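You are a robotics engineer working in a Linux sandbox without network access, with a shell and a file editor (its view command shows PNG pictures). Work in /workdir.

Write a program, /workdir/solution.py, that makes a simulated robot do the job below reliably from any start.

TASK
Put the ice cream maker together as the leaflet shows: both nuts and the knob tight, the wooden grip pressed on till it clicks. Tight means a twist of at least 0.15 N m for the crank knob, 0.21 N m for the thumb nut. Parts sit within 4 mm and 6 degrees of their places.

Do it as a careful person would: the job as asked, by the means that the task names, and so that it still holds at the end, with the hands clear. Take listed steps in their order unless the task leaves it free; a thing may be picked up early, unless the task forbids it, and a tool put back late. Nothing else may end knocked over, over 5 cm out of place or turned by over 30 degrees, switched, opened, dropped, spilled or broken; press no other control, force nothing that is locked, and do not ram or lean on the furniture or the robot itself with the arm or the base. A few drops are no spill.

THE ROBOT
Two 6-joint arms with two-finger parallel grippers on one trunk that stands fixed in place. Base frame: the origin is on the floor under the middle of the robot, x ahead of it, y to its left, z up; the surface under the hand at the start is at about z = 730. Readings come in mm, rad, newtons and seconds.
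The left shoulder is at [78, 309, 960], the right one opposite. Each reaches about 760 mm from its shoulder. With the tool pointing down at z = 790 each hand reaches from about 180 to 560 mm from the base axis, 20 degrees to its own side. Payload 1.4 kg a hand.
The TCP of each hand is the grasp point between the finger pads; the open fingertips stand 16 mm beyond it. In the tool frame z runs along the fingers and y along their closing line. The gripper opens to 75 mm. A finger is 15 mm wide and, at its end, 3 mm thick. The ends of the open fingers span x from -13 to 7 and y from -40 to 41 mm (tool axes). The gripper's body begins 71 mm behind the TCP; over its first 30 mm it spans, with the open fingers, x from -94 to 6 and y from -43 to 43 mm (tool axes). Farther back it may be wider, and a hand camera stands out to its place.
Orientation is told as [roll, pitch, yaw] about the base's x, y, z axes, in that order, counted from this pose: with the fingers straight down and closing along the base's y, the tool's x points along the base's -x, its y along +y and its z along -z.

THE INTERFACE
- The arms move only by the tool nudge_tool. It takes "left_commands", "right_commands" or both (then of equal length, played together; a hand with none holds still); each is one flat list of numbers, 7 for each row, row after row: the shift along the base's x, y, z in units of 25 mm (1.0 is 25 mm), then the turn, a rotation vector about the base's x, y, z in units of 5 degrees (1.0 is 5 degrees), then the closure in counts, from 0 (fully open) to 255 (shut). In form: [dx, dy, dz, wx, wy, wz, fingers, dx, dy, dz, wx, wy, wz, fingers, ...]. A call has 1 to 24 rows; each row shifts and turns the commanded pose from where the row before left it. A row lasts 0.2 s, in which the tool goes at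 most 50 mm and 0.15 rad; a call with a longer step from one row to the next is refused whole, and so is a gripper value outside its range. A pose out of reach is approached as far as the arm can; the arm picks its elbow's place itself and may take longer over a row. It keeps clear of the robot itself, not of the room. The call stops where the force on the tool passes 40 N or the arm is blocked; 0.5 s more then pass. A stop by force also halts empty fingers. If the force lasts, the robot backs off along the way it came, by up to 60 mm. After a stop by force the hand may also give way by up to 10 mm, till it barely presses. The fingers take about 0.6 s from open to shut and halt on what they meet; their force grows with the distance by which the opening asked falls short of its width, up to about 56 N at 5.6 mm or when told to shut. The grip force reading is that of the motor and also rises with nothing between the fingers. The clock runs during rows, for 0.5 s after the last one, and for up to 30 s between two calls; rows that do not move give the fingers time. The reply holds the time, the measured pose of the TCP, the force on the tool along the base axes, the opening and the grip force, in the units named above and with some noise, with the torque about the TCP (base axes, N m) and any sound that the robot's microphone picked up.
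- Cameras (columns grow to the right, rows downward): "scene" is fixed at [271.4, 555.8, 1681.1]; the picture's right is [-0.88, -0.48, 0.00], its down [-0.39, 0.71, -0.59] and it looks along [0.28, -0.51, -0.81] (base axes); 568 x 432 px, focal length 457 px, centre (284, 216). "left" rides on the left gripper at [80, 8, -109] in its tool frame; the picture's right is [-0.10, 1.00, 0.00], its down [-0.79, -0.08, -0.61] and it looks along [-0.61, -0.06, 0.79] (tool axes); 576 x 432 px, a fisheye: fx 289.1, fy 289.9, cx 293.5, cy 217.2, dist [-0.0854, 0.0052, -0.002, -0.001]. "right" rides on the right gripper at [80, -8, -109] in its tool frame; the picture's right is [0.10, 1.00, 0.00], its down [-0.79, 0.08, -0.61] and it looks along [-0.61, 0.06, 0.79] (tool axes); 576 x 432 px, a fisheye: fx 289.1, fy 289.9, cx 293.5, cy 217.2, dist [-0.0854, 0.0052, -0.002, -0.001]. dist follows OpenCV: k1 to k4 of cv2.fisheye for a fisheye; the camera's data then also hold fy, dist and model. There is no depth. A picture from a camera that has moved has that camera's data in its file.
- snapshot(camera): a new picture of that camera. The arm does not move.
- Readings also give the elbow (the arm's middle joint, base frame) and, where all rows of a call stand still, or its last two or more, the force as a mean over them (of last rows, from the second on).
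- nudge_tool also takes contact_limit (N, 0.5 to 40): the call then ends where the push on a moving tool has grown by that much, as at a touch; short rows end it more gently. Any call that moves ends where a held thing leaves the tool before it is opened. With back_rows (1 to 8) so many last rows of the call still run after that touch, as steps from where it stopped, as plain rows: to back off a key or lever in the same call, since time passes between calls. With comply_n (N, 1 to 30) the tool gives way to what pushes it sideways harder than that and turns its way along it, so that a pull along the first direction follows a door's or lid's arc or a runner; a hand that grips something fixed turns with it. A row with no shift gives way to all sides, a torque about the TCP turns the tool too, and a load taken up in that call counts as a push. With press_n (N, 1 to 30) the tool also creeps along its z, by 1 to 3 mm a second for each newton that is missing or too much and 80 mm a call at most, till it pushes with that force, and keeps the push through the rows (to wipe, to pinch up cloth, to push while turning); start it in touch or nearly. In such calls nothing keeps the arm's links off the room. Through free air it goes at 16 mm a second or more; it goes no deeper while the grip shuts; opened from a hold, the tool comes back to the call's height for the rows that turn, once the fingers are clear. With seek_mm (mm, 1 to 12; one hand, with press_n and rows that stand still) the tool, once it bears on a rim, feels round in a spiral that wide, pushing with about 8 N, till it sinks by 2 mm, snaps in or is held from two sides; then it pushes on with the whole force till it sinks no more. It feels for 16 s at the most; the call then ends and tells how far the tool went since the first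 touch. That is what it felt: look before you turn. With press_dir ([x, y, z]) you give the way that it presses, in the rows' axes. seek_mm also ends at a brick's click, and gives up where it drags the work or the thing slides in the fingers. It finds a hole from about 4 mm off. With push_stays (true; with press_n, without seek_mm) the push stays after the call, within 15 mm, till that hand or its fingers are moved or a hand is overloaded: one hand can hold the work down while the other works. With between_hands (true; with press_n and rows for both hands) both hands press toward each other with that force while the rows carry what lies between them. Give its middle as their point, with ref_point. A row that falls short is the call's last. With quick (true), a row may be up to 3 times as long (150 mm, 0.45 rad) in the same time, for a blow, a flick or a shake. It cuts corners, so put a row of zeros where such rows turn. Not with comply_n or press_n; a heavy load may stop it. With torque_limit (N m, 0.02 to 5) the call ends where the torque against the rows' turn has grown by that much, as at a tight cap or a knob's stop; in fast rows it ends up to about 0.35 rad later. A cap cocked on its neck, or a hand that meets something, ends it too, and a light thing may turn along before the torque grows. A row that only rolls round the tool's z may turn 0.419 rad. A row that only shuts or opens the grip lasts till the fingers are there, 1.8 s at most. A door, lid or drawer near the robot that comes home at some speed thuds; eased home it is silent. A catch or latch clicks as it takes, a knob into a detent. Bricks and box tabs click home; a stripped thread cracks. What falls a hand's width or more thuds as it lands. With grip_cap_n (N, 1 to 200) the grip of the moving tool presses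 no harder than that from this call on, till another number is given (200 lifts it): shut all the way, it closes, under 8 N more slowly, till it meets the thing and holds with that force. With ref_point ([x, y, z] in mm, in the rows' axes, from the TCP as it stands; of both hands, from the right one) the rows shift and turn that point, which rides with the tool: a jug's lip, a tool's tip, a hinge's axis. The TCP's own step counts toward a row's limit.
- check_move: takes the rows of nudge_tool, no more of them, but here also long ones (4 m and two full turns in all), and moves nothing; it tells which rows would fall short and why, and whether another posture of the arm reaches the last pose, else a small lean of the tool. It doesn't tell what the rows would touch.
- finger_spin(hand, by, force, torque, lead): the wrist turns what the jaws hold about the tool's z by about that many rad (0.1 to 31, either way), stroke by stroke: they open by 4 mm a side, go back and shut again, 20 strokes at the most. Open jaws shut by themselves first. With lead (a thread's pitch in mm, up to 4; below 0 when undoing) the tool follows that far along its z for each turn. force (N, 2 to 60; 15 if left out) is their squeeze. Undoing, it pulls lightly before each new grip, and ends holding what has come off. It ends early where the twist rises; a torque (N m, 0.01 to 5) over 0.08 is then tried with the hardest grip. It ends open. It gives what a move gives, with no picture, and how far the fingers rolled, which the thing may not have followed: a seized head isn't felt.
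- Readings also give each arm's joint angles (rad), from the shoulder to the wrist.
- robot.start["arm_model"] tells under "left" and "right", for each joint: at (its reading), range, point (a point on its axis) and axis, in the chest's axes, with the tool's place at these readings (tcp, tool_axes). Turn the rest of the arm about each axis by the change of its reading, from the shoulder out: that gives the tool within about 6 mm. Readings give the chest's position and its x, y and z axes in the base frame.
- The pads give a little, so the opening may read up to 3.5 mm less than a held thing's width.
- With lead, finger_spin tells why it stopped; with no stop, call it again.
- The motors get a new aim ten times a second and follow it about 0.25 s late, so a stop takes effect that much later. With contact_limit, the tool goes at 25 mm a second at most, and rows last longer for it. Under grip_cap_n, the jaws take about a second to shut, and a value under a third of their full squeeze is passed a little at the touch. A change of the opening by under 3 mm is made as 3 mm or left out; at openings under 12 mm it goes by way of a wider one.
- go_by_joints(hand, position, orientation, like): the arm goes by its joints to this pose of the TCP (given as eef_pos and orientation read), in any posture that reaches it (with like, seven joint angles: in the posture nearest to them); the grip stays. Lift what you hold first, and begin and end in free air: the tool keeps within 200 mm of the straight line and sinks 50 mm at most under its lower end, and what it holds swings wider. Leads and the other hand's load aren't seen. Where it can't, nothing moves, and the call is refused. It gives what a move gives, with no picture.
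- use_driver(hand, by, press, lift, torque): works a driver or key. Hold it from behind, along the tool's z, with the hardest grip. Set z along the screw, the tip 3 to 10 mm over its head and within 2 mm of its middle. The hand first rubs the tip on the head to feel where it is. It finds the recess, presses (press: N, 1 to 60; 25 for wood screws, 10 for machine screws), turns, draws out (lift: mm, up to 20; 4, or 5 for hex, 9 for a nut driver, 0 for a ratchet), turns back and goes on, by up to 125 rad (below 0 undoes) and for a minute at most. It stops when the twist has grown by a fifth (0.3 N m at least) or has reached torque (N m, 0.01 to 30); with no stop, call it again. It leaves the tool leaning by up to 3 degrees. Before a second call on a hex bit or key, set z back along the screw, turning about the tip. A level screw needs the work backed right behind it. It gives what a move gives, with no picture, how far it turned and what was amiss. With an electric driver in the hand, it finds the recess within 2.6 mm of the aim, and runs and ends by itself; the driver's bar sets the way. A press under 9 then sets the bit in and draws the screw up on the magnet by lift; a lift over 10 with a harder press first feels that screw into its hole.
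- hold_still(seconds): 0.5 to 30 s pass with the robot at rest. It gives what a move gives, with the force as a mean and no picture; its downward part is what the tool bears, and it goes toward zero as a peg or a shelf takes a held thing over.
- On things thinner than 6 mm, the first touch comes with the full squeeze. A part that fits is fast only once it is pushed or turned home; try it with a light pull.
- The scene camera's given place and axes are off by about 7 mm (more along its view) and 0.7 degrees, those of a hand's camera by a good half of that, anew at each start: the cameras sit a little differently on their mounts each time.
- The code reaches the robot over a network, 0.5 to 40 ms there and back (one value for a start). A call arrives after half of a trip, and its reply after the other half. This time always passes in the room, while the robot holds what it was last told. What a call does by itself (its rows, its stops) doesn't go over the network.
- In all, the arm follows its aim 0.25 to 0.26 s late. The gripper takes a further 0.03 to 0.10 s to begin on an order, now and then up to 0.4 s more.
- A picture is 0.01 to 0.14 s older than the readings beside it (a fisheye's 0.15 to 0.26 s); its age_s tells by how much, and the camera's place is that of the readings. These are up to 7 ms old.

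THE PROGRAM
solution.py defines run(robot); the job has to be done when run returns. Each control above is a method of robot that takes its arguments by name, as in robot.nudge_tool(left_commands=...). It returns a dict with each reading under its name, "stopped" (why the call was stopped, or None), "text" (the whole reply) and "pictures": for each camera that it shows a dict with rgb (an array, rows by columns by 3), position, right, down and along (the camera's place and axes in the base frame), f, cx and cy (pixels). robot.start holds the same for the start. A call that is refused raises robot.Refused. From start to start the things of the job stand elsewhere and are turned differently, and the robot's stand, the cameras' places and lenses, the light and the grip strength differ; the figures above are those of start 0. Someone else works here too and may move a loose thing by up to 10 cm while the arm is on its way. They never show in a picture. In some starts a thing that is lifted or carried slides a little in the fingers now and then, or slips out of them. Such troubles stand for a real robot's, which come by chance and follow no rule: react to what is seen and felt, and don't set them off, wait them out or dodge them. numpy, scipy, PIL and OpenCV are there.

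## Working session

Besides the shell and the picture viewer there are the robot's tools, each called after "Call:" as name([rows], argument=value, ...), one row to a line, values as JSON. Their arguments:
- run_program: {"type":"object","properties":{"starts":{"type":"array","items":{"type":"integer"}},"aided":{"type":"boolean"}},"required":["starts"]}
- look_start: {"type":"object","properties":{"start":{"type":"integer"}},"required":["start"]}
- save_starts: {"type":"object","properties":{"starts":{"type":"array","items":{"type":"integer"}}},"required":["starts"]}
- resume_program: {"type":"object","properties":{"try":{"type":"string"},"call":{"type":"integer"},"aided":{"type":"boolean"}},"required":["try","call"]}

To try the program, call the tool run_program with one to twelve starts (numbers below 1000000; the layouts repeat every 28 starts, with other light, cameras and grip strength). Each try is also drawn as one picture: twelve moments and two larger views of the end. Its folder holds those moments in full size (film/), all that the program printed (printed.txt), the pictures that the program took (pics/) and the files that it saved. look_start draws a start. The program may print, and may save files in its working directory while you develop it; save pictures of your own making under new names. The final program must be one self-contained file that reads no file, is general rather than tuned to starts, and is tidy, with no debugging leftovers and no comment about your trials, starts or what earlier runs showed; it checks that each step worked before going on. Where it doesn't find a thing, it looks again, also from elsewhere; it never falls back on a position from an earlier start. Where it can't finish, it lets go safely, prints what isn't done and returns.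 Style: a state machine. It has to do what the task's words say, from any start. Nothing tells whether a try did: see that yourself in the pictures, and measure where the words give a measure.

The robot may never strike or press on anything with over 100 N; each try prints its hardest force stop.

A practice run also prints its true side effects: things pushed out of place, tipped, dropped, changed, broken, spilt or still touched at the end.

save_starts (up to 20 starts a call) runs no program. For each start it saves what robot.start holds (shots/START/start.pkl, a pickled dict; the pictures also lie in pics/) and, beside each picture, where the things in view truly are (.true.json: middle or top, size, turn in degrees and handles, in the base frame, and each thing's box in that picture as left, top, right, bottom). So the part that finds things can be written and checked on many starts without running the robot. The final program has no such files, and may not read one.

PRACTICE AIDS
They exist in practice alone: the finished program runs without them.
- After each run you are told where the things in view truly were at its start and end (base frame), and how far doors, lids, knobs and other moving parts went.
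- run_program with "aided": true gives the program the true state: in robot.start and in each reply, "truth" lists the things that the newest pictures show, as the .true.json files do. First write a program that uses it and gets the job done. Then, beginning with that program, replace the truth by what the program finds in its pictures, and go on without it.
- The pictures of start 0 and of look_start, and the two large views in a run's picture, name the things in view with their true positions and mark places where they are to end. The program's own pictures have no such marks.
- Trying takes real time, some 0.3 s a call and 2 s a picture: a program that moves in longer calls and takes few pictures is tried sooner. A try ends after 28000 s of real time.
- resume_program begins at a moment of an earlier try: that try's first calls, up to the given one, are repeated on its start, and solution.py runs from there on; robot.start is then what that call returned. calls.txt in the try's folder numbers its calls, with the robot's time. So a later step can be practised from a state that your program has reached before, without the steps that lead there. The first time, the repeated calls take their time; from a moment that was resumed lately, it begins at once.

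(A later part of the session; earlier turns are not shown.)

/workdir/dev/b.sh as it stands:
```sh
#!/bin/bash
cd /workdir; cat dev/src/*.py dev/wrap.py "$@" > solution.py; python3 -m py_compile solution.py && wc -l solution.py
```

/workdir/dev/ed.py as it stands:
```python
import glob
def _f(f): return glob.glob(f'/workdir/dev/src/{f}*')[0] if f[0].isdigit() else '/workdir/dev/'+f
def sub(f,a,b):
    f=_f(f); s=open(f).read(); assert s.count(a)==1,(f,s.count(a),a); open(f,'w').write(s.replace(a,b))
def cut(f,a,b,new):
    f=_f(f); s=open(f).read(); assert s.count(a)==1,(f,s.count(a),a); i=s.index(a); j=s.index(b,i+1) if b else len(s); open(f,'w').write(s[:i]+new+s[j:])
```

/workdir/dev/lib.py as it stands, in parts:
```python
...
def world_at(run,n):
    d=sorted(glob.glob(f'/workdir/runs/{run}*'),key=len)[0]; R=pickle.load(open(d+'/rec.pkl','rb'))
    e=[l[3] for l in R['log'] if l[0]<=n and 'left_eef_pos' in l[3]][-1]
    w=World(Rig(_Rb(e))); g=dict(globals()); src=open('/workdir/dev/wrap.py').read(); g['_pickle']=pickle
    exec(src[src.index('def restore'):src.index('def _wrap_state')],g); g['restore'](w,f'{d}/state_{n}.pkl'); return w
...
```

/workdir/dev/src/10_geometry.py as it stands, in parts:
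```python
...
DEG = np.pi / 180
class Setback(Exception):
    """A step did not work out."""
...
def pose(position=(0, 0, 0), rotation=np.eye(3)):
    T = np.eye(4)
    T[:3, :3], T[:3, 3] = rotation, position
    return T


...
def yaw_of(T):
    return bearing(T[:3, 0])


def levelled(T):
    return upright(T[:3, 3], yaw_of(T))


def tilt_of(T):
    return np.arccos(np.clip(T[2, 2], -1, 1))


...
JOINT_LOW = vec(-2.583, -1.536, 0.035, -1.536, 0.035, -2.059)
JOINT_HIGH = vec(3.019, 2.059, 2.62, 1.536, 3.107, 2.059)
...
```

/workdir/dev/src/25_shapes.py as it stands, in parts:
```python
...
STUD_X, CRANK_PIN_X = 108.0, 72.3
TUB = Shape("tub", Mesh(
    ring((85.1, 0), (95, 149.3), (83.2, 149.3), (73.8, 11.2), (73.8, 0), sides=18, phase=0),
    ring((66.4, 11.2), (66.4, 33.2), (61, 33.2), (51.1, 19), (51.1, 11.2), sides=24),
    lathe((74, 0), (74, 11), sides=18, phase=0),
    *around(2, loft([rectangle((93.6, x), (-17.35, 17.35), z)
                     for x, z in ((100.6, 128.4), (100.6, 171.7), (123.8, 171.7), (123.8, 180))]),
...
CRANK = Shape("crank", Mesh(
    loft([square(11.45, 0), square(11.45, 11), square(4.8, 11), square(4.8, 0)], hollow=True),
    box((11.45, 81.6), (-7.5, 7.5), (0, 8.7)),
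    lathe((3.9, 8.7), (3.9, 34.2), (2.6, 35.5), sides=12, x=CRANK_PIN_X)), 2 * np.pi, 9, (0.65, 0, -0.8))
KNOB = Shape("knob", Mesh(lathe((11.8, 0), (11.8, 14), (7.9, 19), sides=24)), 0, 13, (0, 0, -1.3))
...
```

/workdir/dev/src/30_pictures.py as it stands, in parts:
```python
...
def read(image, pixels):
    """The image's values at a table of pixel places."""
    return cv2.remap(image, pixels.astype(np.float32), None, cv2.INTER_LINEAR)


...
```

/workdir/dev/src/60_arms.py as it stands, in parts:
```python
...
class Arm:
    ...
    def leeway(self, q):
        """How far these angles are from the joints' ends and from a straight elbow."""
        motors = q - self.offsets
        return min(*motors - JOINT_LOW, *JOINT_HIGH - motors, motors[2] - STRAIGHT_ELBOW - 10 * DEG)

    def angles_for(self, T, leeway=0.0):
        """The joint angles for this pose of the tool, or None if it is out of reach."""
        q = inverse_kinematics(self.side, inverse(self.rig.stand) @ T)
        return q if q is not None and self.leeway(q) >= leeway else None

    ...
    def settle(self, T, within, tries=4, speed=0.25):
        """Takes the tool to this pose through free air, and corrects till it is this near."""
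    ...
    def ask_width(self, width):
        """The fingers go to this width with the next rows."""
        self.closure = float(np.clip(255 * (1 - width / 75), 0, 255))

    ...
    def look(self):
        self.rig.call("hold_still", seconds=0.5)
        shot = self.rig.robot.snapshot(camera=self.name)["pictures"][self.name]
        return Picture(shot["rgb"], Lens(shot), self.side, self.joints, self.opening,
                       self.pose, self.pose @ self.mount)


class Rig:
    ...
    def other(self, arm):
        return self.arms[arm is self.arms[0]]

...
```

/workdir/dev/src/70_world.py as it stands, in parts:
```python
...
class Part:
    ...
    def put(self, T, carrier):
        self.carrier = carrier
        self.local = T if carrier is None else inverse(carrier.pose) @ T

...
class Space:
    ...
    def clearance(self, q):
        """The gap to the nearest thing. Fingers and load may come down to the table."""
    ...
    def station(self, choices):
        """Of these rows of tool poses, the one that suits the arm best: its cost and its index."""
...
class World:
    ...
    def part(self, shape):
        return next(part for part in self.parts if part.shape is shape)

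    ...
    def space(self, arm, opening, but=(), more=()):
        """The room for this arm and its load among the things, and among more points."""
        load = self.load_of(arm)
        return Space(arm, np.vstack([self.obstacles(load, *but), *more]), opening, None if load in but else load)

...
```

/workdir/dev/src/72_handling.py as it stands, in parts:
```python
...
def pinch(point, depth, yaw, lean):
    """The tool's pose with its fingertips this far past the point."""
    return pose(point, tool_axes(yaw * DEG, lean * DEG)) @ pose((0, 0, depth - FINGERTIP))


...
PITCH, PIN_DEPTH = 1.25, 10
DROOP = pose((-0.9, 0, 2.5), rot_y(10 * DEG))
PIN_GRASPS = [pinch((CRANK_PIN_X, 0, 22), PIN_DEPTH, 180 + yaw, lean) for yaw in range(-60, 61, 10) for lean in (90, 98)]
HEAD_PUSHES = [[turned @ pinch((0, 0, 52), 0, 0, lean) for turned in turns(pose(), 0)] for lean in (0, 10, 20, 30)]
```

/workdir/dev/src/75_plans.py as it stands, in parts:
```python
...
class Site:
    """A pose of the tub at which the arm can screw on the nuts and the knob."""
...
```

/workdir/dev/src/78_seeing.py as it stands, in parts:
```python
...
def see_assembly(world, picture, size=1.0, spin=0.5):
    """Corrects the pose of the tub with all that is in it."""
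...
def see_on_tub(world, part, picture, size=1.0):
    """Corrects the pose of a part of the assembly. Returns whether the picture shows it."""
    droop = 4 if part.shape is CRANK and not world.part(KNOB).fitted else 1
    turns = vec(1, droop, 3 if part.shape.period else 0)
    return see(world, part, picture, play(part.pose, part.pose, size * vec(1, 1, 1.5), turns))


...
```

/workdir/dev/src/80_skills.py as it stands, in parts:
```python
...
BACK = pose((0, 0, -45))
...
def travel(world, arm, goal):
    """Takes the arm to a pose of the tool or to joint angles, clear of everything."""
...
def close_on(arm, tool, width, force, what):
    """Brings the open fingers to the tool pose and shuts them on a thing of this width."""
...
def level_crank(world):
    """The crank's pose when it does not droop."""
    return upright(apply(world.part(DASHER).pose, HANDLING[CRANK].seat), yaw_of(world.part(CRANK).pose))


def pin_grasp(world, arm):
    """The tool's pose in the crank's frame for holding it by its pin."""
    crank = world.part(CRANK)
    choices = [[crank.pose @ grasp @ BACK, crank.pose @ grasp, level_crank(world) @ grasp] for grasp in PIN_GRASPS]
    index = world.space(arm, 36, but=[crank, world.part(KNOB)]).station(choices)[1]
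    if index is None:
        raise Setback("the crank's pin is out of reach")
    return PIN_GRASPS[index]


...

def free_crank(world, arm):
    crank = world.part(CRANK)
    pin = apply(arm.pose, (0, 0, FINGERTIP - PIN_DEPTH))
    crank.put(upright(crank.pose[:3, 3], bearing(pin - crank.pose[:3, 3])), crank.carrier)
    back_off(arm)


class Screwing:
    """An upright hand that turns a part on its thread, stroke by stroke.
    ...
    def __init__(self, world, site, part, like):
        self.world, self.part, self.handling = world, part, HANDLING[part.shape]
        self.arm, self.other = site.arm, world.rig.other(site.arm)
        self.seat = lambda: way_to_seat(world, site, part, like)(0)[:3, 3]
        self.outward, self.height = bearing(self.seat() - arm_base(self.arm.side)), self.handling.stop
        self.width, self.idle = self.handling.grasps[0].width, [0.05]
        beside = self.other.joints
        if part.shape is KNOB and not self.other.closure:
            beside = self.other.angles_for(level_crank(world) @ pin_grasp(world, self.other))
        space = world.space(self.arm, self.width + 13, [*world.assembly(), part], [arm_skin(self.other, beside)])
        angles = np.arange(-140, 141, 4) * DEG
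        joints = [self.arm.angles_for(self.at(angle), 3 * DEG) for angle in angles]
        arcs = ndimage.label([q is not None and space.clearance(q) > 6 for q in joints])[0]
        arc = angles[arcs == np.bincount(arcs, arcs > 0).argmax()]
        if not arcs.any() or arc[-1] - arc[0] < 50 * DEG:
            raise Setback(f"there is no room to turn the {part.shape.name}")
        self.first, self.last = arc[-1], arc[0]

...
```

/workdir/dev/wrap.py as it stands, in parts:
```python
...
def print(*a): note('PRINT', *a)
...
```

View /workdir/runs/034_start6/film.png

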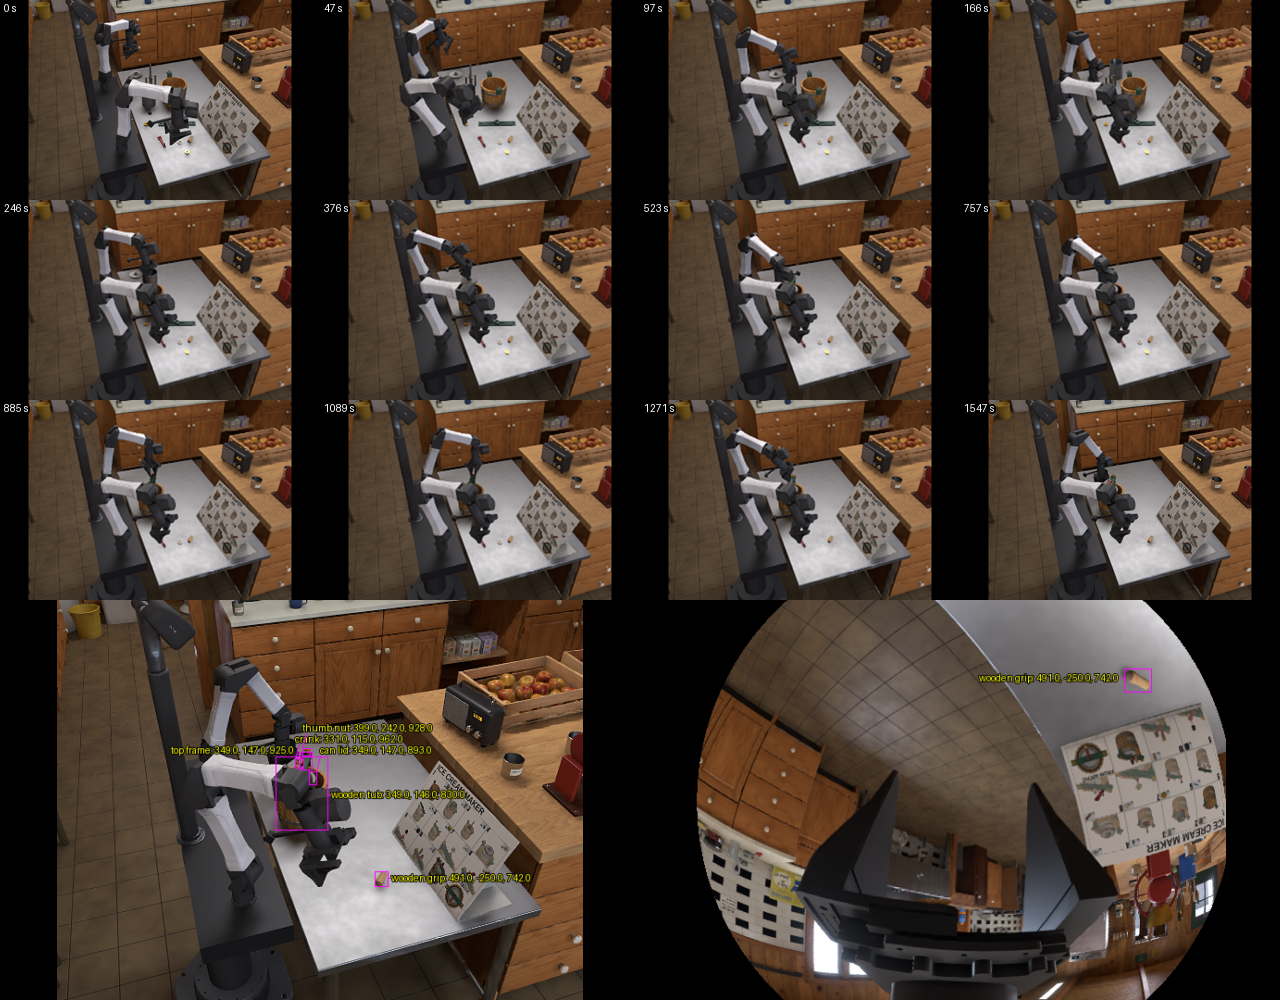

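```bash
cd /workdir; cat dev/lib.py; ls runs/034_start6 | grep state | tr '\n' ' '
```

```text
"""dev helpers: loads the final-code modules and adds drawing / parameter fitting"""
import pickle,glob,sys,time,json,os
import numpy as np
for _f in sorted(glob.glob('/workdir/dev/src/*.py')): exec(compile(open(_f).read(),_f,'exec'))
np.set_printoptions(precision=2,suppress=True,linewidth=220)
SIDE={'left':1,'right':-1}
def montage(ims,cols):
    h=max(i.shape[0] for i in ims); w=max(i.shape[1] for i in ims)
    rows=(len(ims)+cols-1)//cols
    M=np.zeros((rows*h,cols*w,3),np.uint8)
    for k,i in enumerate(ims): M[k//cols*h:k//cols*h+i.shape[0],k%cols*w:k%cols*w+i.shape[1]]=i
    return M
def draw(pic,items,scenery=(),size=420,centre=None,half=None,gamma=0.7,fingers=True,label='',step=1,cols=None):
    tr=[]
    for mesh,T in items:
        oth=[(m,t) for m,t in items if m is not mesh or t is not T]
        tr.append(Trace(mesh,T,pic,[*scenery,*oth,*(pic.hand(mesh) if fingers else [])],1500).pixels)
    P=np.vstack(tr) if tr else np.zeros((0,2))
    if centre is None:
        if len(P)==0: centre,half=vec(288,216),288
        else: centre=(P.min(0)+P.max(0))/2; half=half or (P.max(0)-P.min(0)).max()/2*1.15+8
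    s=size/(2*half); A=np.array([[s,0,size/2-s*centre[0]],[0,s,size/2-s*centre[1]]])
    im=cv2.warpAffine((255*(pic.rgb[:,:,::-1]/255)**gamma).astype(np.uint8),A,(size,size),flags=cv2.INTER_CUBIC)
    for k,p in enumerate(tr):
        for u in (p@A[:,:2].T+A[:,2])[::step]: cv2.circle(im,tuple((u*16).round().astype(int)),12,(cols or [(255,0,255),(255,255,0),(0,255,255),(255,80,0)])[k%len(cols or 'abcd')],-1,cv2.LINE_AA,4)
    cv2.putText(im,label,(3,14),0,0.45,(0,255,255),1)
    return im
def show(ims,cols=4,name='a'): cv2.imwrite(f'/workdir/v/{name}.png',montage(ims,cols))
def fitparams(build,P,sig,obs,poses,doubts,reaches=(5,4,3,2.5,2,2,2),scen=None,picdoubt=None):
    """build(P,k)->Mesh for observation k; obs: list of (picture, pose index); poses fitted too"""
    names=list(sig); P=dict(P); P0=dict(P); n=len(names); pri=list(poses); poses=list(poses); m=len(poses)
    for reach in reaches:
        cache={}; Js=[];PL=[];ST=[]
        for k,(pic,g) in enumerate(obs):
            key=round(pic.opening) if build.__code__.co_argcount>1 else 0
            if key not in cache:
                b=(lambda p:build(p,pic)) if build.__code__.co_argcount>1 else build
                M=b(P); cache[key]=M,np.array([(b({**P,a:P[a]+0.01}).vertices-M.vertices)/0.01 for a in names])
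            M,dV=cache[key]; T=poses[g]
            t=Trace(M,T,pic,(scen(k,poses) if scen else pic.hand()),900)
            if len(t.pixels)<4: continue
            X=apply(inverse(T),t.points); a,b=M.vertices[M.edges[:,0]],M.vertices[M.edges[:,1]]
            u=np.clip(((X[:,None]-a)*(b-a)).sum(-1)/((b-a)**2).sum(-1),0,1); e=length(a+u[...,None]*(b-a)-X[:,None]).argmin(1); u=u[np.arange(len(e)),e][:,None]
            D=(dV[:,M.edges[e,0]]*(1-u)+dV[:,M.edges[e,1]]*u)@T[:3,:3].T
            J=np.zeros((len(X),n+6*m)); J[:,:n]=np.einsum('pni,ni->np',D,t.rates[:,:3]); J[:,n+6*g:n+6*g+6]=t.rates
            pl,st=t.peaks(reach); Js.append(J);PL.append(pl);ST.append(st)
        J,pl,st=map(np.vstack,(Js,PL,ST)); import scipy.linalg as sl
        K=sl.block_diag(np.diag([1/sig[a]**2 for a in names]),*[np.linalg.inv(d) for d in doubts])
        gone=np.r_[[P[a]-P0[a] for a in names],np.concatenate([np.concatenate(difference(a,b)) for a,b in zip(poses,pri)])]; x=np.zeros(len(K)); r=np.arange(len(J))
        for w in np.geomspace(reach/2,max(reach/4,0.6),6):
            lk=st*np.exp(-0.5*((pl-(J@x)[:,None])/w)**2); b=lk.argmax(1); W=J.T*lk[r,b]; H=K+W@J; x=np.linalg.solve(H,W@pl[r,b]-K@gone)
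        for i,a in enumerate(names): P[a]+=x[i]
        poses=[moved(T,x[n+6*g:][:3],x[n+6*g:][3:6]) for g,T in enumerate(poses)]
    sd=np.sqrt(np.diag(np.linalg.inv(H)))
    print('support %.2f'%lk.max(1).mean(),' '.join(f'{a}={P[a]:.2f}({sd[i]:.2f})' for i,a in enumerate(names)))
    return P,poses
def old_dataset(run,cache=True):
    f=f'/workdir/runs/{run}/cal.pkl'
    L=[l for l in pickle.load(open(f'/workdir/runs/{run}/log.pkl','rb')) if l['hand']!='scene' and l['tag']!='hand']
    P=[]; truth={}
    for l in L:
        h=l['hand']; s=SIDE[h]; R=l['read']
        q=inverse_kinematics(s,pose(R[h+'_eef_pos'],Rotation.from_euler('xyz',R[h+'_orientation']).as_matrix()@FINGERS_DOWN))
        q=(q+np.delete(R[h+'_joint angles'],2))/2
        qc=inverse_kinematics(s,pose(*l['cmd'][h])) if 'cmd' in l else None
        q=q+sag(s,q,(q-qc) if qc is not None else np.zeros(6)); T=forward(s,q)
        P.append(Picture(l['pic']['rgb'],Lens(l['pic']),s,q,R[h+'_gripper_width'],T,T@nominal_mount(s))); P[-1].tag=l['tag']
        for t in l['truth'] or []: truth.setdefault((t['name'],tuple(np.round(np.array(t['centre'])/30))),t)
    if cache and os.path.exists(f): res,C=pickle.load(open(f,'rb'))
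    else:
        res=calibrate(P); C=[(p.tool,p.camera) for p in P]; pickle.dump((res,C),open(f,'wb'))
    for p,(a,b) in zip(P,C): p.tool,p.camera=a,b
    return P,list(truth.values()),res
def load(run):
    d=sorted(glob.glob(f'/workdir/runs/{run}*'),key=len)[0]; R=pickle.load(open(d+'/rec.pkl','rb'))
    F=sorted((f for f in glob.glob(d+'/pics/*.png') if not os.path.basename(f).startswith('000')),key=lambda f:int(os.path.basename(f).split('_')[0]))
    F=F[len(F)-len(R['pics']):]; P=[]
    for e,f in zip(R['pics'],F):
        rgb=cv2.imread(f)[:,:,::-1].copy(); p=Picture(rgb,Lens({**e['shot'],'rgb':rgb}),e['side'],e['joints'],e['opening'],e['tool'],e['camera']); p.n=e['n']; p.truth=e['truth']; P.append(p)
    return P,R,d
def survey(run,cache=True):
    P,R,d=load(run); P=P[:20]; f=d+'/cal.pkl'; truth={}
    for p in P:
        for t in p.truth or []: truth.setdefault((t['name'],tuple(t['centre'])),t)
    if cache and os.path.exists(f): res,C=pickle.load(open(f,'rb'))
    else:
        res=calibrate(P); C=[(p.tool,p.camera) for p in P]; pickle.dump((res,C),open(f,'wb'))
    for p,(a,b) in zip(P,C): p.tool,p.camera=a,b
    return P,list(truth.values()),res
def tpose(t):
    T=upright((*t['centre'][:2],TABLE),t['yaw']*DEG); return T
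def planeview(pic,T,origin,ux,uy,rx,ry,res,grid=10,gamma=0.7):
    xs=np.arange(rx[0],rx[1],res); ys=np.arange(ry[1],ry[0],-res)
    X=vec(*origin)+xs[None,:,None]*vec(*ux)+ys[:,None,None]*vec(*uy)
    im=cv2.remap((255*(pic.rgb[:,:,::-1]/255)**gamma).astype(np.uint8),pic.project(apply(T,X)).astype(np.float32),None,cv2.INTER_CUBIC)
    for x in range(int(np.ceil(rx[0]/grid)*grid),int(rx[1]),grid):
        u=int((x-rx[0])/res); cv2.putText(im,str(x),(u-8,10),0,0.3,(0,0,255),1)
        for y in range(int(np.ceil(ry[0]/grid)*grid),int(ry[1]),grid): cv2.circle(im,(u,int((ry[1]-y)/res)),1,(255,0,255),-1)
    for y in range(int(np.ceil(ry[0]/grid)*grid),int(ry[1]),grid): cv2.putText(im,str(y),(0,int((ry[1]-y)/res)+3),0,0.3,(0,0,255),1)
    return im
def sideview(pic,T,at,rx,rz,res,grid=10):
    e=apply(inverse(T),pic.eye)-vec(*at); u=unit(np.cross(UP,e)); return planeview(pic,T,at,u,UP,rx,rz,res,grid)
_BUSH=Mesh(lathe((15,0),(15,9),(7,9),(7,0),hollow=True))
def to_truth(P,truth):
    """moves the pictures of a dataset into the truth's frame (yaw and shift from bushing and can)"""
    A=[];B=[]
    for t in truth:
        m={'cream can':Mesh(lathe((50,0),(50,140),(48.5,140),(48.5,2))),'white bushing':_BUSH}.get(t['name'])
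        if m is None: continue
        T=tpose(t); c=vec(*t['centre']); pics=sorted([p for p in P if p.sees(c[None],p.hand())[0]],key=lambda p:length(p.eye-c))[:12]
        r=max((fit(m,moved(T,(dx,dy,-4)),spread(6,4),pics) for dx in (-12,0,12) for dy in (-14,0,14)),key=lambda r:r.support)
        A.append(r.pose[:3,3]); B.append(T[:3,3])
        if m is _BUSH: k=len(A)-1
    a=wrap(bearing(B[1]-B[0])-bearing(A[1]-A[0])); G=pose(B[k]-rot_z(a)@A[k],rot_z(a))
    return G
def in_truth(run):
    P,truth,res=survey(run) if run[:3]>'011' else old_dataset(run); f=glob.glob(f'/workdir/runs/{run}')[0]+'/G.pkl'
    if not os.path.exists(f): pickle.dump(to_truth(P,truth),open(f,'wb'))
    G=pickle.load(open(f,'rb'))
    for p in P: p.tool,p.camera=G@p.tool,G@p.camera
    return P,truth,G
class _Rb:
    Refused=RuntimeError
    def __init__(s,start): s.start=start; s.n=0
def world_at(run,n):
    d=sorted(glob.glob(f'/workdir/runs/{run}*'),key=len)[0]; R=pickle.load(open(d+'/rec.pkl','rb'))
    e=[l[3] for l in R['log'] if l[0]<=n and 'left_eef_pos' in l[3]][-1]
    w=World(Rig(_Rb(e))); g=dict(globals()); src=open('/workdir/dev/wrap.py').read(); g['_pickle']=pickle
    exec(src[src.index('def restore'):src.index('def _wrap_state')],g); g['restore'](w,f'{d}/state_{n}.pkl'); return w
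SH={s.name:s for s in list(globals().values()) if isinstance(s,Shape)}
def pic_at(run,n):
    P,R,d=load(run); k=[i for i,p in enumerate(P) if p.n>=n][0]; p=P[k]; p.e=R['pics'][k]; return p
def shot(run,n,names=None,over=True,**kw):
    """picture n with the fits made in it (or the believed poses of the named parts)"""
    p=pic_at(run,n); F={f[0]:f[2] for f in p.e['fits']}
    items=[(SH[a].mesh,T) for a,T in F.items() if not names or a in names]+[(SH[a].mesh,T) for a,_,_,T in p.e['parts'] if names and a in names and a not in F]
    if 'at' in kw:
        nm,pt=kw.pop('at'); T=F.get(nm,[T for a,_,_,T in p.e['parts'] if a==nm][0]); kw['centre']=p.project(apply(T,pt))
    return draw(p,items if over else [],label=f'{n}',**kw)
def replay(run,side='left',aim0=None):
    """motor angles, aims (by summing the rows), wrench for each call"""
    d=sorted(glob.glob(f'/workdir/runs/{run}*'),key=len)[0]; R=pickle.load(open(d+'/rec.pkl','rb')); out=[]; s=SIDE[side]; C=None if aim0 is None else forward(s,aim0)
    for n,name,kw,e in R['log']:
        if 'left_eef_pos' not in e: continue
        a=Rig(_Rb(e)).arms[side=='right']
        if name=='nudge_tool' and side+'_commands' in kw and C is not None:
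            for r in np.reshape(kw[side+'_commands'],(-1,7)): C=moved(C,r[:3]*25,r[3:6]*5*DEG)
        if C is None or e['stopped'] or 'press_n' in kw: C=forward(s,a.motors)
        out.append((n,name,a.motors,inverse_kinematics(s,C),np.r_[a.force,a.torque],e))
    return out
TRUE_NAME={'wooden tub':'tub','cream can':'can','dasher':'dasher','can lid':'lid','top frame':'top frame','thumb nut':'thumb nut','white bushing':'bushing','crank':'crank','crank knob':'knob','wooden grip':'wooden grip'}
def truths(s):
    th={}
    for k in (s%28,s%28+28):
        for f in glob.glob(f'/workdir/shots/{k}/pics/000_*.true.json'):
            for t in json.load(open(f))['things']:
                if not any(o['name']==t['name'] and length(vec(*o['centre'])-t['centre'])<15 for o in th.values()): th[len(th)]=t
    return list(th.values())
def topview(w,extra=(),scale=0.5,label=''):
    im=np.full((int(900*scale),int(1500*scale),3),255,np.uint8); px=lambda P:np.int32(np.c_[(850-P[:,1])*scale,(900-P[:,0])*scale])
    cv2.polylines(im,[px(apply(w.table,TABLE_TOP.mesh.vertices[4:8]))],True,(150,150,150))
    for p in w.parts:
        for u in px(p.skin[::3]): cv2.circle(im,tuple(u),0,(200,80,0))
    for u in px(w.clutter): cv2.circle(im,tuple(u),1,(0,160,0))
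    for s in (1,-1):
        for r in (5,340,488): cv2.circle(im,tuple(px(arm_base(s)[None])[0]),int(r*scale),(200,200,200))
    for shape,T in extra:
        for u in px(apply(T,shape.mesh.skin(4))[::3]): cv2.circle(im,tuple(u),0,(0,0,255))
    cv2.putText(im,label,(3,14),0,0.5,(0,0,0),1); return im
def srun(s): return [os.path.basename(d) for d in sorted(glob.glob(f'/workdir/runs/03[01]_start{s}')+glob.glob(f'/workdir/runs/029_start{s}'))][-1]
state_1002.pkl state_1015.pkl state_1019.pkl state_1036.pkl state_1049.pkl state_1053.pkl state_1070.pkl state_1083.pkl state_873.pkl state_884.pkl state_964.pkl state_967.pkl state_968.pkl state_981.pkl state_985.pkl 
```

```bash
cd /workdir; cat > dev/t1.py <<'E'
exec(open('/workdir/dev/lib.py').read())
w=world_at('034_start6',981); arm=w.rig.arms[1]; crank=w.part(CRANK)
print(crank.pose, tilt_of(crank.pose)/DEG, level_crank(w))
sp=w.space(arm,36,but=[crank,w.part(KNOB)])
for g in PIN_GRASPS:
    ps=[crank.pose@g@BACK,crank.pose@g,level_crank(w)@g]
    qs=[arm.angles_for(T,-1) for T in ps]
    print(round(yaw_of(g)/DEG),round(tilt_of(g)/DEG),[None if q is None else (round(arm.leeway(q)/DEG),round(sp.clearance(q))) for q in qs], None if qs[1] is None else (qs[1]/DEG).round())
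print(JOINT_LOW/DEG,JOINT_HIGH/DEG)
E
python3 dev/t1.py; sed -n 1,230p dev/src/10_geometry.py
```

```text
[[ -0.48   0.88  -0.09 345.43]
 [ -0.86  -0.48  -0.15 151.74]
 [ -0.17   0.01   0.99 951.78]
 [  0.     0.     0.     1.  ]] 9.92025889023765 [[ -0.48   0.88   0.   342.78]
 [ -0.88  -0.48   0.   152.6 ]
 [  0.     0.     1.   950.18]
 [  0.     0.     0.     1.  ]]
-60 90 [(-23, 14), (-1, 9), (9, 27)] [ 78.  36. 124. -90. 167. -11.]
120 82 [None, (-37, 4), (-12, 23)] [  79.   50.  116. -125.  164.  -40.]
-50 90 [(-9, 10), (0, 8), (21, 27)] [ 77.  32. 132. -88. 155.  -5.]
130 82 [(-40, 5), (-26, 3), (-1, 22)] [  77.   43.  128. -114.  154.  -22.]
-40 90 [(-8, 9), (-1, 7), (15, 27)] [ 74.  29. 139. -89. 143.  -3.]
140 82 [(-34, 3), (-22, 2), (2, 22)] [  75.   39.  136. -111.  142.  -14.]
-30 90 [(-11, 8), (-3, 8), (9, 27)] [ 71.  27. 144. -91. 129.  -1.]
150 82 [(-33, 1), (-22, 1), (3, 21)] [  71.   37.  142. -110.  129.   -8.]
-20 90 [(-13, 8), (-5, 8), (6, 27)] [ 66.  25. 148. -93. 115.  -0.]
160 82 [(-35, 2), (-23, 2), (2, 21)] [  66.   36.  147. -111.  115.   -4.]
-10 90 [(-15, 8), (-6, 8), (4, 27)] [ 60.  25. 150. -94.  99.   1.]
170 82 [(-36, 2), (-23, 2), (1, 21)] [  60.   35.  149. -112.   99.   -1.]
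0 90 [(-15, 10), (-6, 11), (3, 27)] [ 54.  25. 150. -95.  83.   2.]
180 82 [(-37, 5), (-24, 6), (1, 21)] [  54.   36.  149. -112.   83.    3.]
10 90 [(-15, 9), (-6, 10), (5, 28)] [ 48.  26. 148. -94.  67.   3.]
-170 82 [(-36, 3), (-24, 4), (1, 20)] [  48.   36.  147. -112.   68.    6.]
20 90 [(-14, 8), (-5, 8), (9, 27)] [ 43.  28. 144. -94.  53.   4.]
-160 82 [(-35, 1), (-24, 2), (1, 20)] [  43.   38.  143. -112.   53.   10.]
30 90 [(-13, 8), (-5, 8), (14, 27)] [ 40.  30. 139. -93.  39.   6.]
-150 82 [(-37, 2), (-25, 2), (0, 21)] [  39.   40.  137. -113.   40.   16.]
40 90 [(-15, 8), (-5, 7), (20, 27)] [ 37.  34. 132. -93.  26.  10.]
-140 82 [(-43, 2), (-29, 2), (-4, 21)] [  36.   44.  128. -117.   28.   25.]
50 90 [(-30, 9), (-10, 8), (15, 27)] [ 35.  39. 124. -98.  15.  17.]
-130 82 [None, (-39, 2), (-14, 21)] [  35.   51.  116. -127.   19.   41.]
60 90 [None, (-38, 8), (4, 27)] [  35.   51.  107. -126.    6.   50.]
-120 82 [None, None, (-44, 22)] None
[-147.99  -88.01    2.01  -88.01    2.01 -117.97] [172.98 117.97 150.11  88.01 178.02 117.97]
"""Puts the ice cream maker together as its leaflet shows.

The arms first calibrate themselves from the pictures of their hand cameras.
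A state machine then fits one part after another. Each part is found in the
pictures, measured again in the fingers and checked in its place.

Units are mm, rad, N and s. A pose is a 4 x 4 matrix in the base frame.
"""
import itertools
from contextlib import suppress
from copy import copy
from dataclasses import dataclass, field, replace
from enum import Enum, auto
from functools import cached_property, lru_cache

import cv2
import numpy as np
from scipy import ndimage, sparse
from scipy.linalg import block_diag
from scipy.sparse.csgraph import connected_components, dijkstra
from scipy.spatial import cKDTree
from scipy.spatial.transform import Rotation

TABLE = 730.0
UP = np.array([0.0, 0.0, 1.0])
DEG = np.pi / 180


class Setback(Exception):
    """A step did not work out."""


# ---------------------------------------------------------------- geometry

def vec(*values):
    return np.array(values, float)


def length(v):
    return np.linalg.norm(v, axis=-1)


def unit(v):
    return v / np.maximum(length(v), 1e-9)[..., None]


def wrap(angle, period=2 * np.pi):
    return (angle + period / 2) % period - period / 2


def heading(angle):
    return vec(np.cos(angle), np.sin(angle), 0)


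def bearing(v):
    return np.arctan2(v[1], v[0])


def rot_x(a):
    c, s = np.cos(a), np.sin(a)
    return np.array([[1, 0, 0], [0, c, -s], [0, s, c]])


def rot_y(a):
    c, s = np.cos(a), np.sin(a)
    return np.array([[c, 0, s], [0, 1, 0], [-s, 0, c]])


def rot_z(a):
    c, s = np.cos(a), np.sin(a)
    return np.array([[c, -s, 0], [s, c, 0], [0, 0, 1]])


def rot(rotation_vector):
    return cv2.Rodrigues(np.array(rotation_vector, float))[0]


def rotation_vector(matrix):
    return Rotation.from_matrix(matrix).as_rotvec()


def skew(v):
    """The matrices of the cross product with v."""
    return np.cross(np.eye(3), v[..., None, :])


def pose(position=(0, 0, 0), rotation=np.eye(3)):
    T = np.eye(4)
    T[:3, :3], T[:3, 3] = rotation, position
    return T


def inverse(T):
    return pose(-T[:3, 3] @ T[:3, :3], T[:3, :3].T)


def apply(T, points):
    return np.asarray(points, float) @ T[:3, :3].T + T[:3, 3]


def moved(T, shift=(0, 0, 0), turn=(0, 0, 0)):
    """T shifted, and turned about its own origin, in the base's axes."""
    return pose(T[:3, 3] + shift, rot(turn) @ T[:3, :3])


def raised(T, height):
    return moved(T, UP * height)


def spun(T, centre, angle):
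    """T turned about the upright line through the centre."""
    return upright(centre, angle) @ pose(-centre) @ T


def between(a, b, share):
    shift, turn = difference(b, a)
    return moved(a, share * shift, share * turn)


def difference(goal, now):
    """The shift and the turn that bring the pose now to the goal."""
    return goal[:3, 3] - now[:3, 3], rotation_vector(goal[:3, :3] @ now[:3, :3].T)


def upright(position, yaw=0.0):
    return pose(position, rot_z(yaw))


def yaw_of(T):
    return bearing(T[:3, 0])


def levelled(T):
    return upright(T[:3, 3], yaw_of(T))


def tilt_of(T):
    return np.arccos(np.clip(T[2, 2], -1, 1))


def apart(a, b):
    """The level distance between two poses."""
    return length(a[:2, 3] - b[:2, 3])


FINGERS_DOWN = np.diag([-1.0, 1.0, -1.0])


def tool_axes(yaw, lean=0.0):
    """Fingers that point down and lean towards yaw, closing across it."""
    return rot_z(yaw) @ rot_y(-lean) @ FINGERS_DOWN


# -------------------------------------------------------------- kinematics

JOINT_LOW = vec(-2.583, -1.536, 0.035, -1.536, 0.035, -2.059)
JOINT_HIGH = vec(3.019, 2.059, 2.62, 1.536, 3.107, 2.059)
UPPER_ARM, WRIST_LINK = 264.0, 74.0
FOREARM = vec(-60, 0, 245)
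WRIST_TO_TCP = vec(44, 0, 166.3)


def arm_base(side):
    return vec(60, 300 * side, 960)


def chain(side, q):
    """The tool's pose, a point on each joint's axis, and these axes."""
    base, turret = arm_base(side), rot_z(-side * q[0])
    shoulder = base + 20 * turret[:, 0]
    elbow = shoulder + UPPER_ARM * (turret @ rot_y(q[1]))[:, 2]
    wrist = elbow + turret @ rot_y(q[1] + q[2]) @ FOREARM
    link = turret @ rot_y(q[1] + q[2] + q[3])
    centre = wrist + WRIST_LINK * link[:, 2]
    hand = link @ rot_x(-side * (q[4] - np.pi / 2)) @ rot_z(-side * q[5])
    points = np.array([base, shoulder, elbow, wrist, centre, centre])
    axes = np.array([-side * UP, *[turret[:, 1]] * 3, -side * link[:, 0], -side * hand[:, 2]])
    return pose(centre + hand @ WRIST_TO_TCP, hand), points, axes


def forward(side, q):
    return chain(side, q)[0]


def inverse_kinematics(side, T):
    """The joint angles with the elbow up, or None beyond the arm's length."""
    centre = apply(T, -WRIST_TO_TCP) - arm_base(side)
    azimuth = bearing(centre)
    hand = rot_z(-azimuth) @ T[:3, :3]
    pitch = np.arctan2(hand[0, 2], hand[2, 2]) % (2 * np.pi)
    swing = -np.arcsin(np.clip(hand[1, 2], -1, 1))
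    roll = bearing((rot_x(-swing) @ rot_y(-pitch) @ hand)[:, 0])
    out = np.hypot(*centre[:2]) - 20 - WRIST_LINK * np.sin(pitch)
    up = centre[2] - WRIST_LINK * np.cos(pitch)
    fore = np.hypot(FOREARM[0], FOREARM[2])
    cosine = (out ** 2 + up ** 2 - UPPER_ARM ** 2 - fore ** 2) / (2 * UPPER_ARM * fore)
    if abs(cosine) > 1:
        return None
    bend = np.arccos(cosine)
    shoulder = np.arctan2(out, up) - np.arctan2(fore * np.sin(bend), UPPER_ARM + fore * cosine)
    elbow = bend + np.arctan2(-FOREARM[0], FOREARM[2])
    return vec(-side * azimuth, shoulder, elbow, pitch - shoulder - elbow,
               np.pi / 2 - side * swing, -side * roll)


def jacobian(side, q, point):
    """The shift of a point on the hand, and its turn, for each joint."""
    _, points, axes = chain(side, q)
    return np.vstack([np.cross(axes, point - points).T, axes.T])


def sag(side, q, lag=np.zeros(6)):
    """How far the links stand from the motors by flex and by the gears' play."""
    T, points, axes = chain(side, q)
    centres = np.array([points[1], *(points[1:4] + points[2:5]) / 2, points[4],
                        apply(T, (-44, 0, -100))])
    weights = 9.81e-3 * vec(0, 1.2, 1.0, 0.4, 0.35, 0.7)
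    carried = np.cumsum(weights[::-1])[::-1]
    lever = np.cumsum((weights[:, None] * centres)[::-1], 0)[::-1] - carried[:, None] * points
    torque = lever[:, 0] * axes[:, 1] - lever[:, 1] * axes[:, 0]
    loaded = np.tanh(torque / 0.05)
    return DEG * (vec(0, 0.04, 0, 0.37, 0.7, 0) * torque + vec(0, 0, 0, 0.15, 0.11, 0) * loaded
                  + vec(0.16, 0, 0, 0.14, 0.08, 0.07) * np.tanh(lag / 0.003) * (1 - loaded ** 2))


def nominal_mount(side):
    """The hand camera's pose in the tool frame: x right, y down, z along."""
    along = unit(vec(-0.6082, -0.0597 * side, 0.7914))
    down = unit(np.cross(along, vec(-0.0976 * side, 0.9952, 0)))
    return pose((80.1, 7.85 * side, -109.3), np.column_stack([np.cross(down, along), down, along]))
```

```bash
cd /workdir; cat > dev/e1.py <<'E'
exec(open('dev/ed.py').read())
sub('72','PIN_GRASPS = [pinch((CRANK_PIN_X, 0, 22), PIN_DEPTH, 180 + yaw, lean) for yaw in range(-60, 61, 10) for lean in (90, 98)]',
 'PIN_GRASPS = [pinch((0, 0, 0), PIN_DEPTH, 180 + yaw, lean) for yaw in range(-60, 61, 10) for lean in (90, 82)]')
cut('80','def pin_grasp','def free_crank','''def pin_of(crank):
    """An upright frame at the middle of the pin of a crank in this pose."""
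    return levelled(crank @ pose((CRANK_PIN_X, 0, 22)))


def pin_grasp(world, arm):
    """The tool's pose in the pin's frame for holding the crank."""
    crank = world.part(CRANK)
    pin, level = pin_of(crank.pose), pin_of(level_crank(world))
    choices = [[pin @ grasp @ BACK, pin @ grasp, level @ grasp] for grasp in PIN_GRASPS]
    index = world.space(arm, 36, but=[crank, world.part(KNOB)]).station(choices)[1]
    if index is None:
        raise Setback("the crank's pin is out of reach")
    return PIN_GRASPS[index]


def steady_crank(world, arm):
    """Takes the crank by its pin and holds it level, so that it cannot turn along with the knob."""
    crank, grasp = world.part(CRANK), pin_grasp(world, arm)
    travel(world, arm, pin_of(crank.pose) @ grasp @ BACK)
    picture = arm.look()
    see_assembly(world, picture)
    see_on_tub(world, crank, picture)
    arm.ask_width(36)
    close_on(arm, pin_of(crank.pose) @ grasp, 7.8, 40, "crank's pin")
    crank.put(level_crank(world), crank.carrier)
    arm.settle(pin_of(crank.pose) @ grasp, 3, tries=2)


''')
sub('80','beside = self.other.angles_for(level_crank(world) @ pin_grasp(world, self.other))','beside = self.other.angles_for(pin_of(level_crank(world)) @ pin_grasp(world, self.other))')
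E
python3 dev/e1.py; cat > dev/t1.py <<'E'
exec(open('/workdir/dev/lib.py').read())
w=world_at('034_start6',981); arm=w.rig.arms[1]; crank=w.part(CRANK)
g=pin_grasp(w,arm); print(yaw_of(g)/DEG,tilt_of(g)/DEG)
s=Screwing(w,Site(w.rig.arms[0],w.part(TUB).pose,True),w.part(KNOB),w.part(KNOB).pose); print(s.first/DEG,s.last/DEG)
E
python3 dev/t1.py; bash dev/b.sh
```

```text
40.0 90.00000000000001
119.99999999999999 -4.0
2405 solution.py
```

Call:
resume_program(try="034_start6", call=981, aided=true)

```text
start 6: the program ran to its end; ended at 1978 s after 381 calls; force stops 0; side effects: ice crank is still touched; picture: runs/035_start6/film.png
truly, at the start (base frame, mm): wooden tub middle [531.0, 171.0, 830.0], turned 89.0 degrees; cream can middle [347.0, 187.0, 802.0], turned -61.0 degrees; dasher middle [419.0, 382.0, 842.0], turned 6.0 degrees; can lid middle [349.0, 594.0, 744.0], turned 87.0 degrees; top frame middle [465.0, -81.0, 744.0], turned 163.0 degrees; white bushing middle [422.0, -246.0, 734.0], turned -169.0 degrees; crank middle [318.0, -209.0, 748.0], turned -85.0 degrees; thumb nut middle [433.0, -338.0, 737.0], turned 165.0 degrees; thumb nut middle [264.0, -28.0, 737.0], turned 123.0 degrees; crank knob middle [323.0, 78.0, 739.0], turned -39.0 degrees; wooden grip middle [491.0, -250.0, 742.0], turned 45.0 degrees
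truly, at the end (base frame, mm): wooden tub middle [349.0, 146.0, 830.0], turned 62.0 degrees; cream can middle [347.0, 146.0, 814.0], turned -75.0 degrees; dasher middle [348.0, 146.0, 858.0], turned -51.0 degrees; can lid middle [348.0, 146.0, 893.0], turned 14.0 degrees; top frame middle [349.0, 147.0, 925.0], turned -118.0 degrees; white bushing middle [348.0, 147.0, 943.0], turned -119.0 degrees; crank middle [321.0, 124.0, 967.0], turned -139.0 degrees; thumb nut middle [399.0, 242.0, 928.0], turned -114.0 degrees; thumb nut middle [298.0, 51.0, 928.0], turned 178.0 degrees; crank knob middle [348.0, 147.0, 970.0], turned 84.0 degrees; wooden grip middle [491.0, -250.0, 742.0], turned 45.0 degrees
calls 1362 wall 1406 cpu 13 fitted 8 Setback: the knob is not seen in its place. Setback: the knob is not seen in its place. Setback: the left arm was stopped: stopped in row 10 (left hand): the held thing left the tool; the commanded
```

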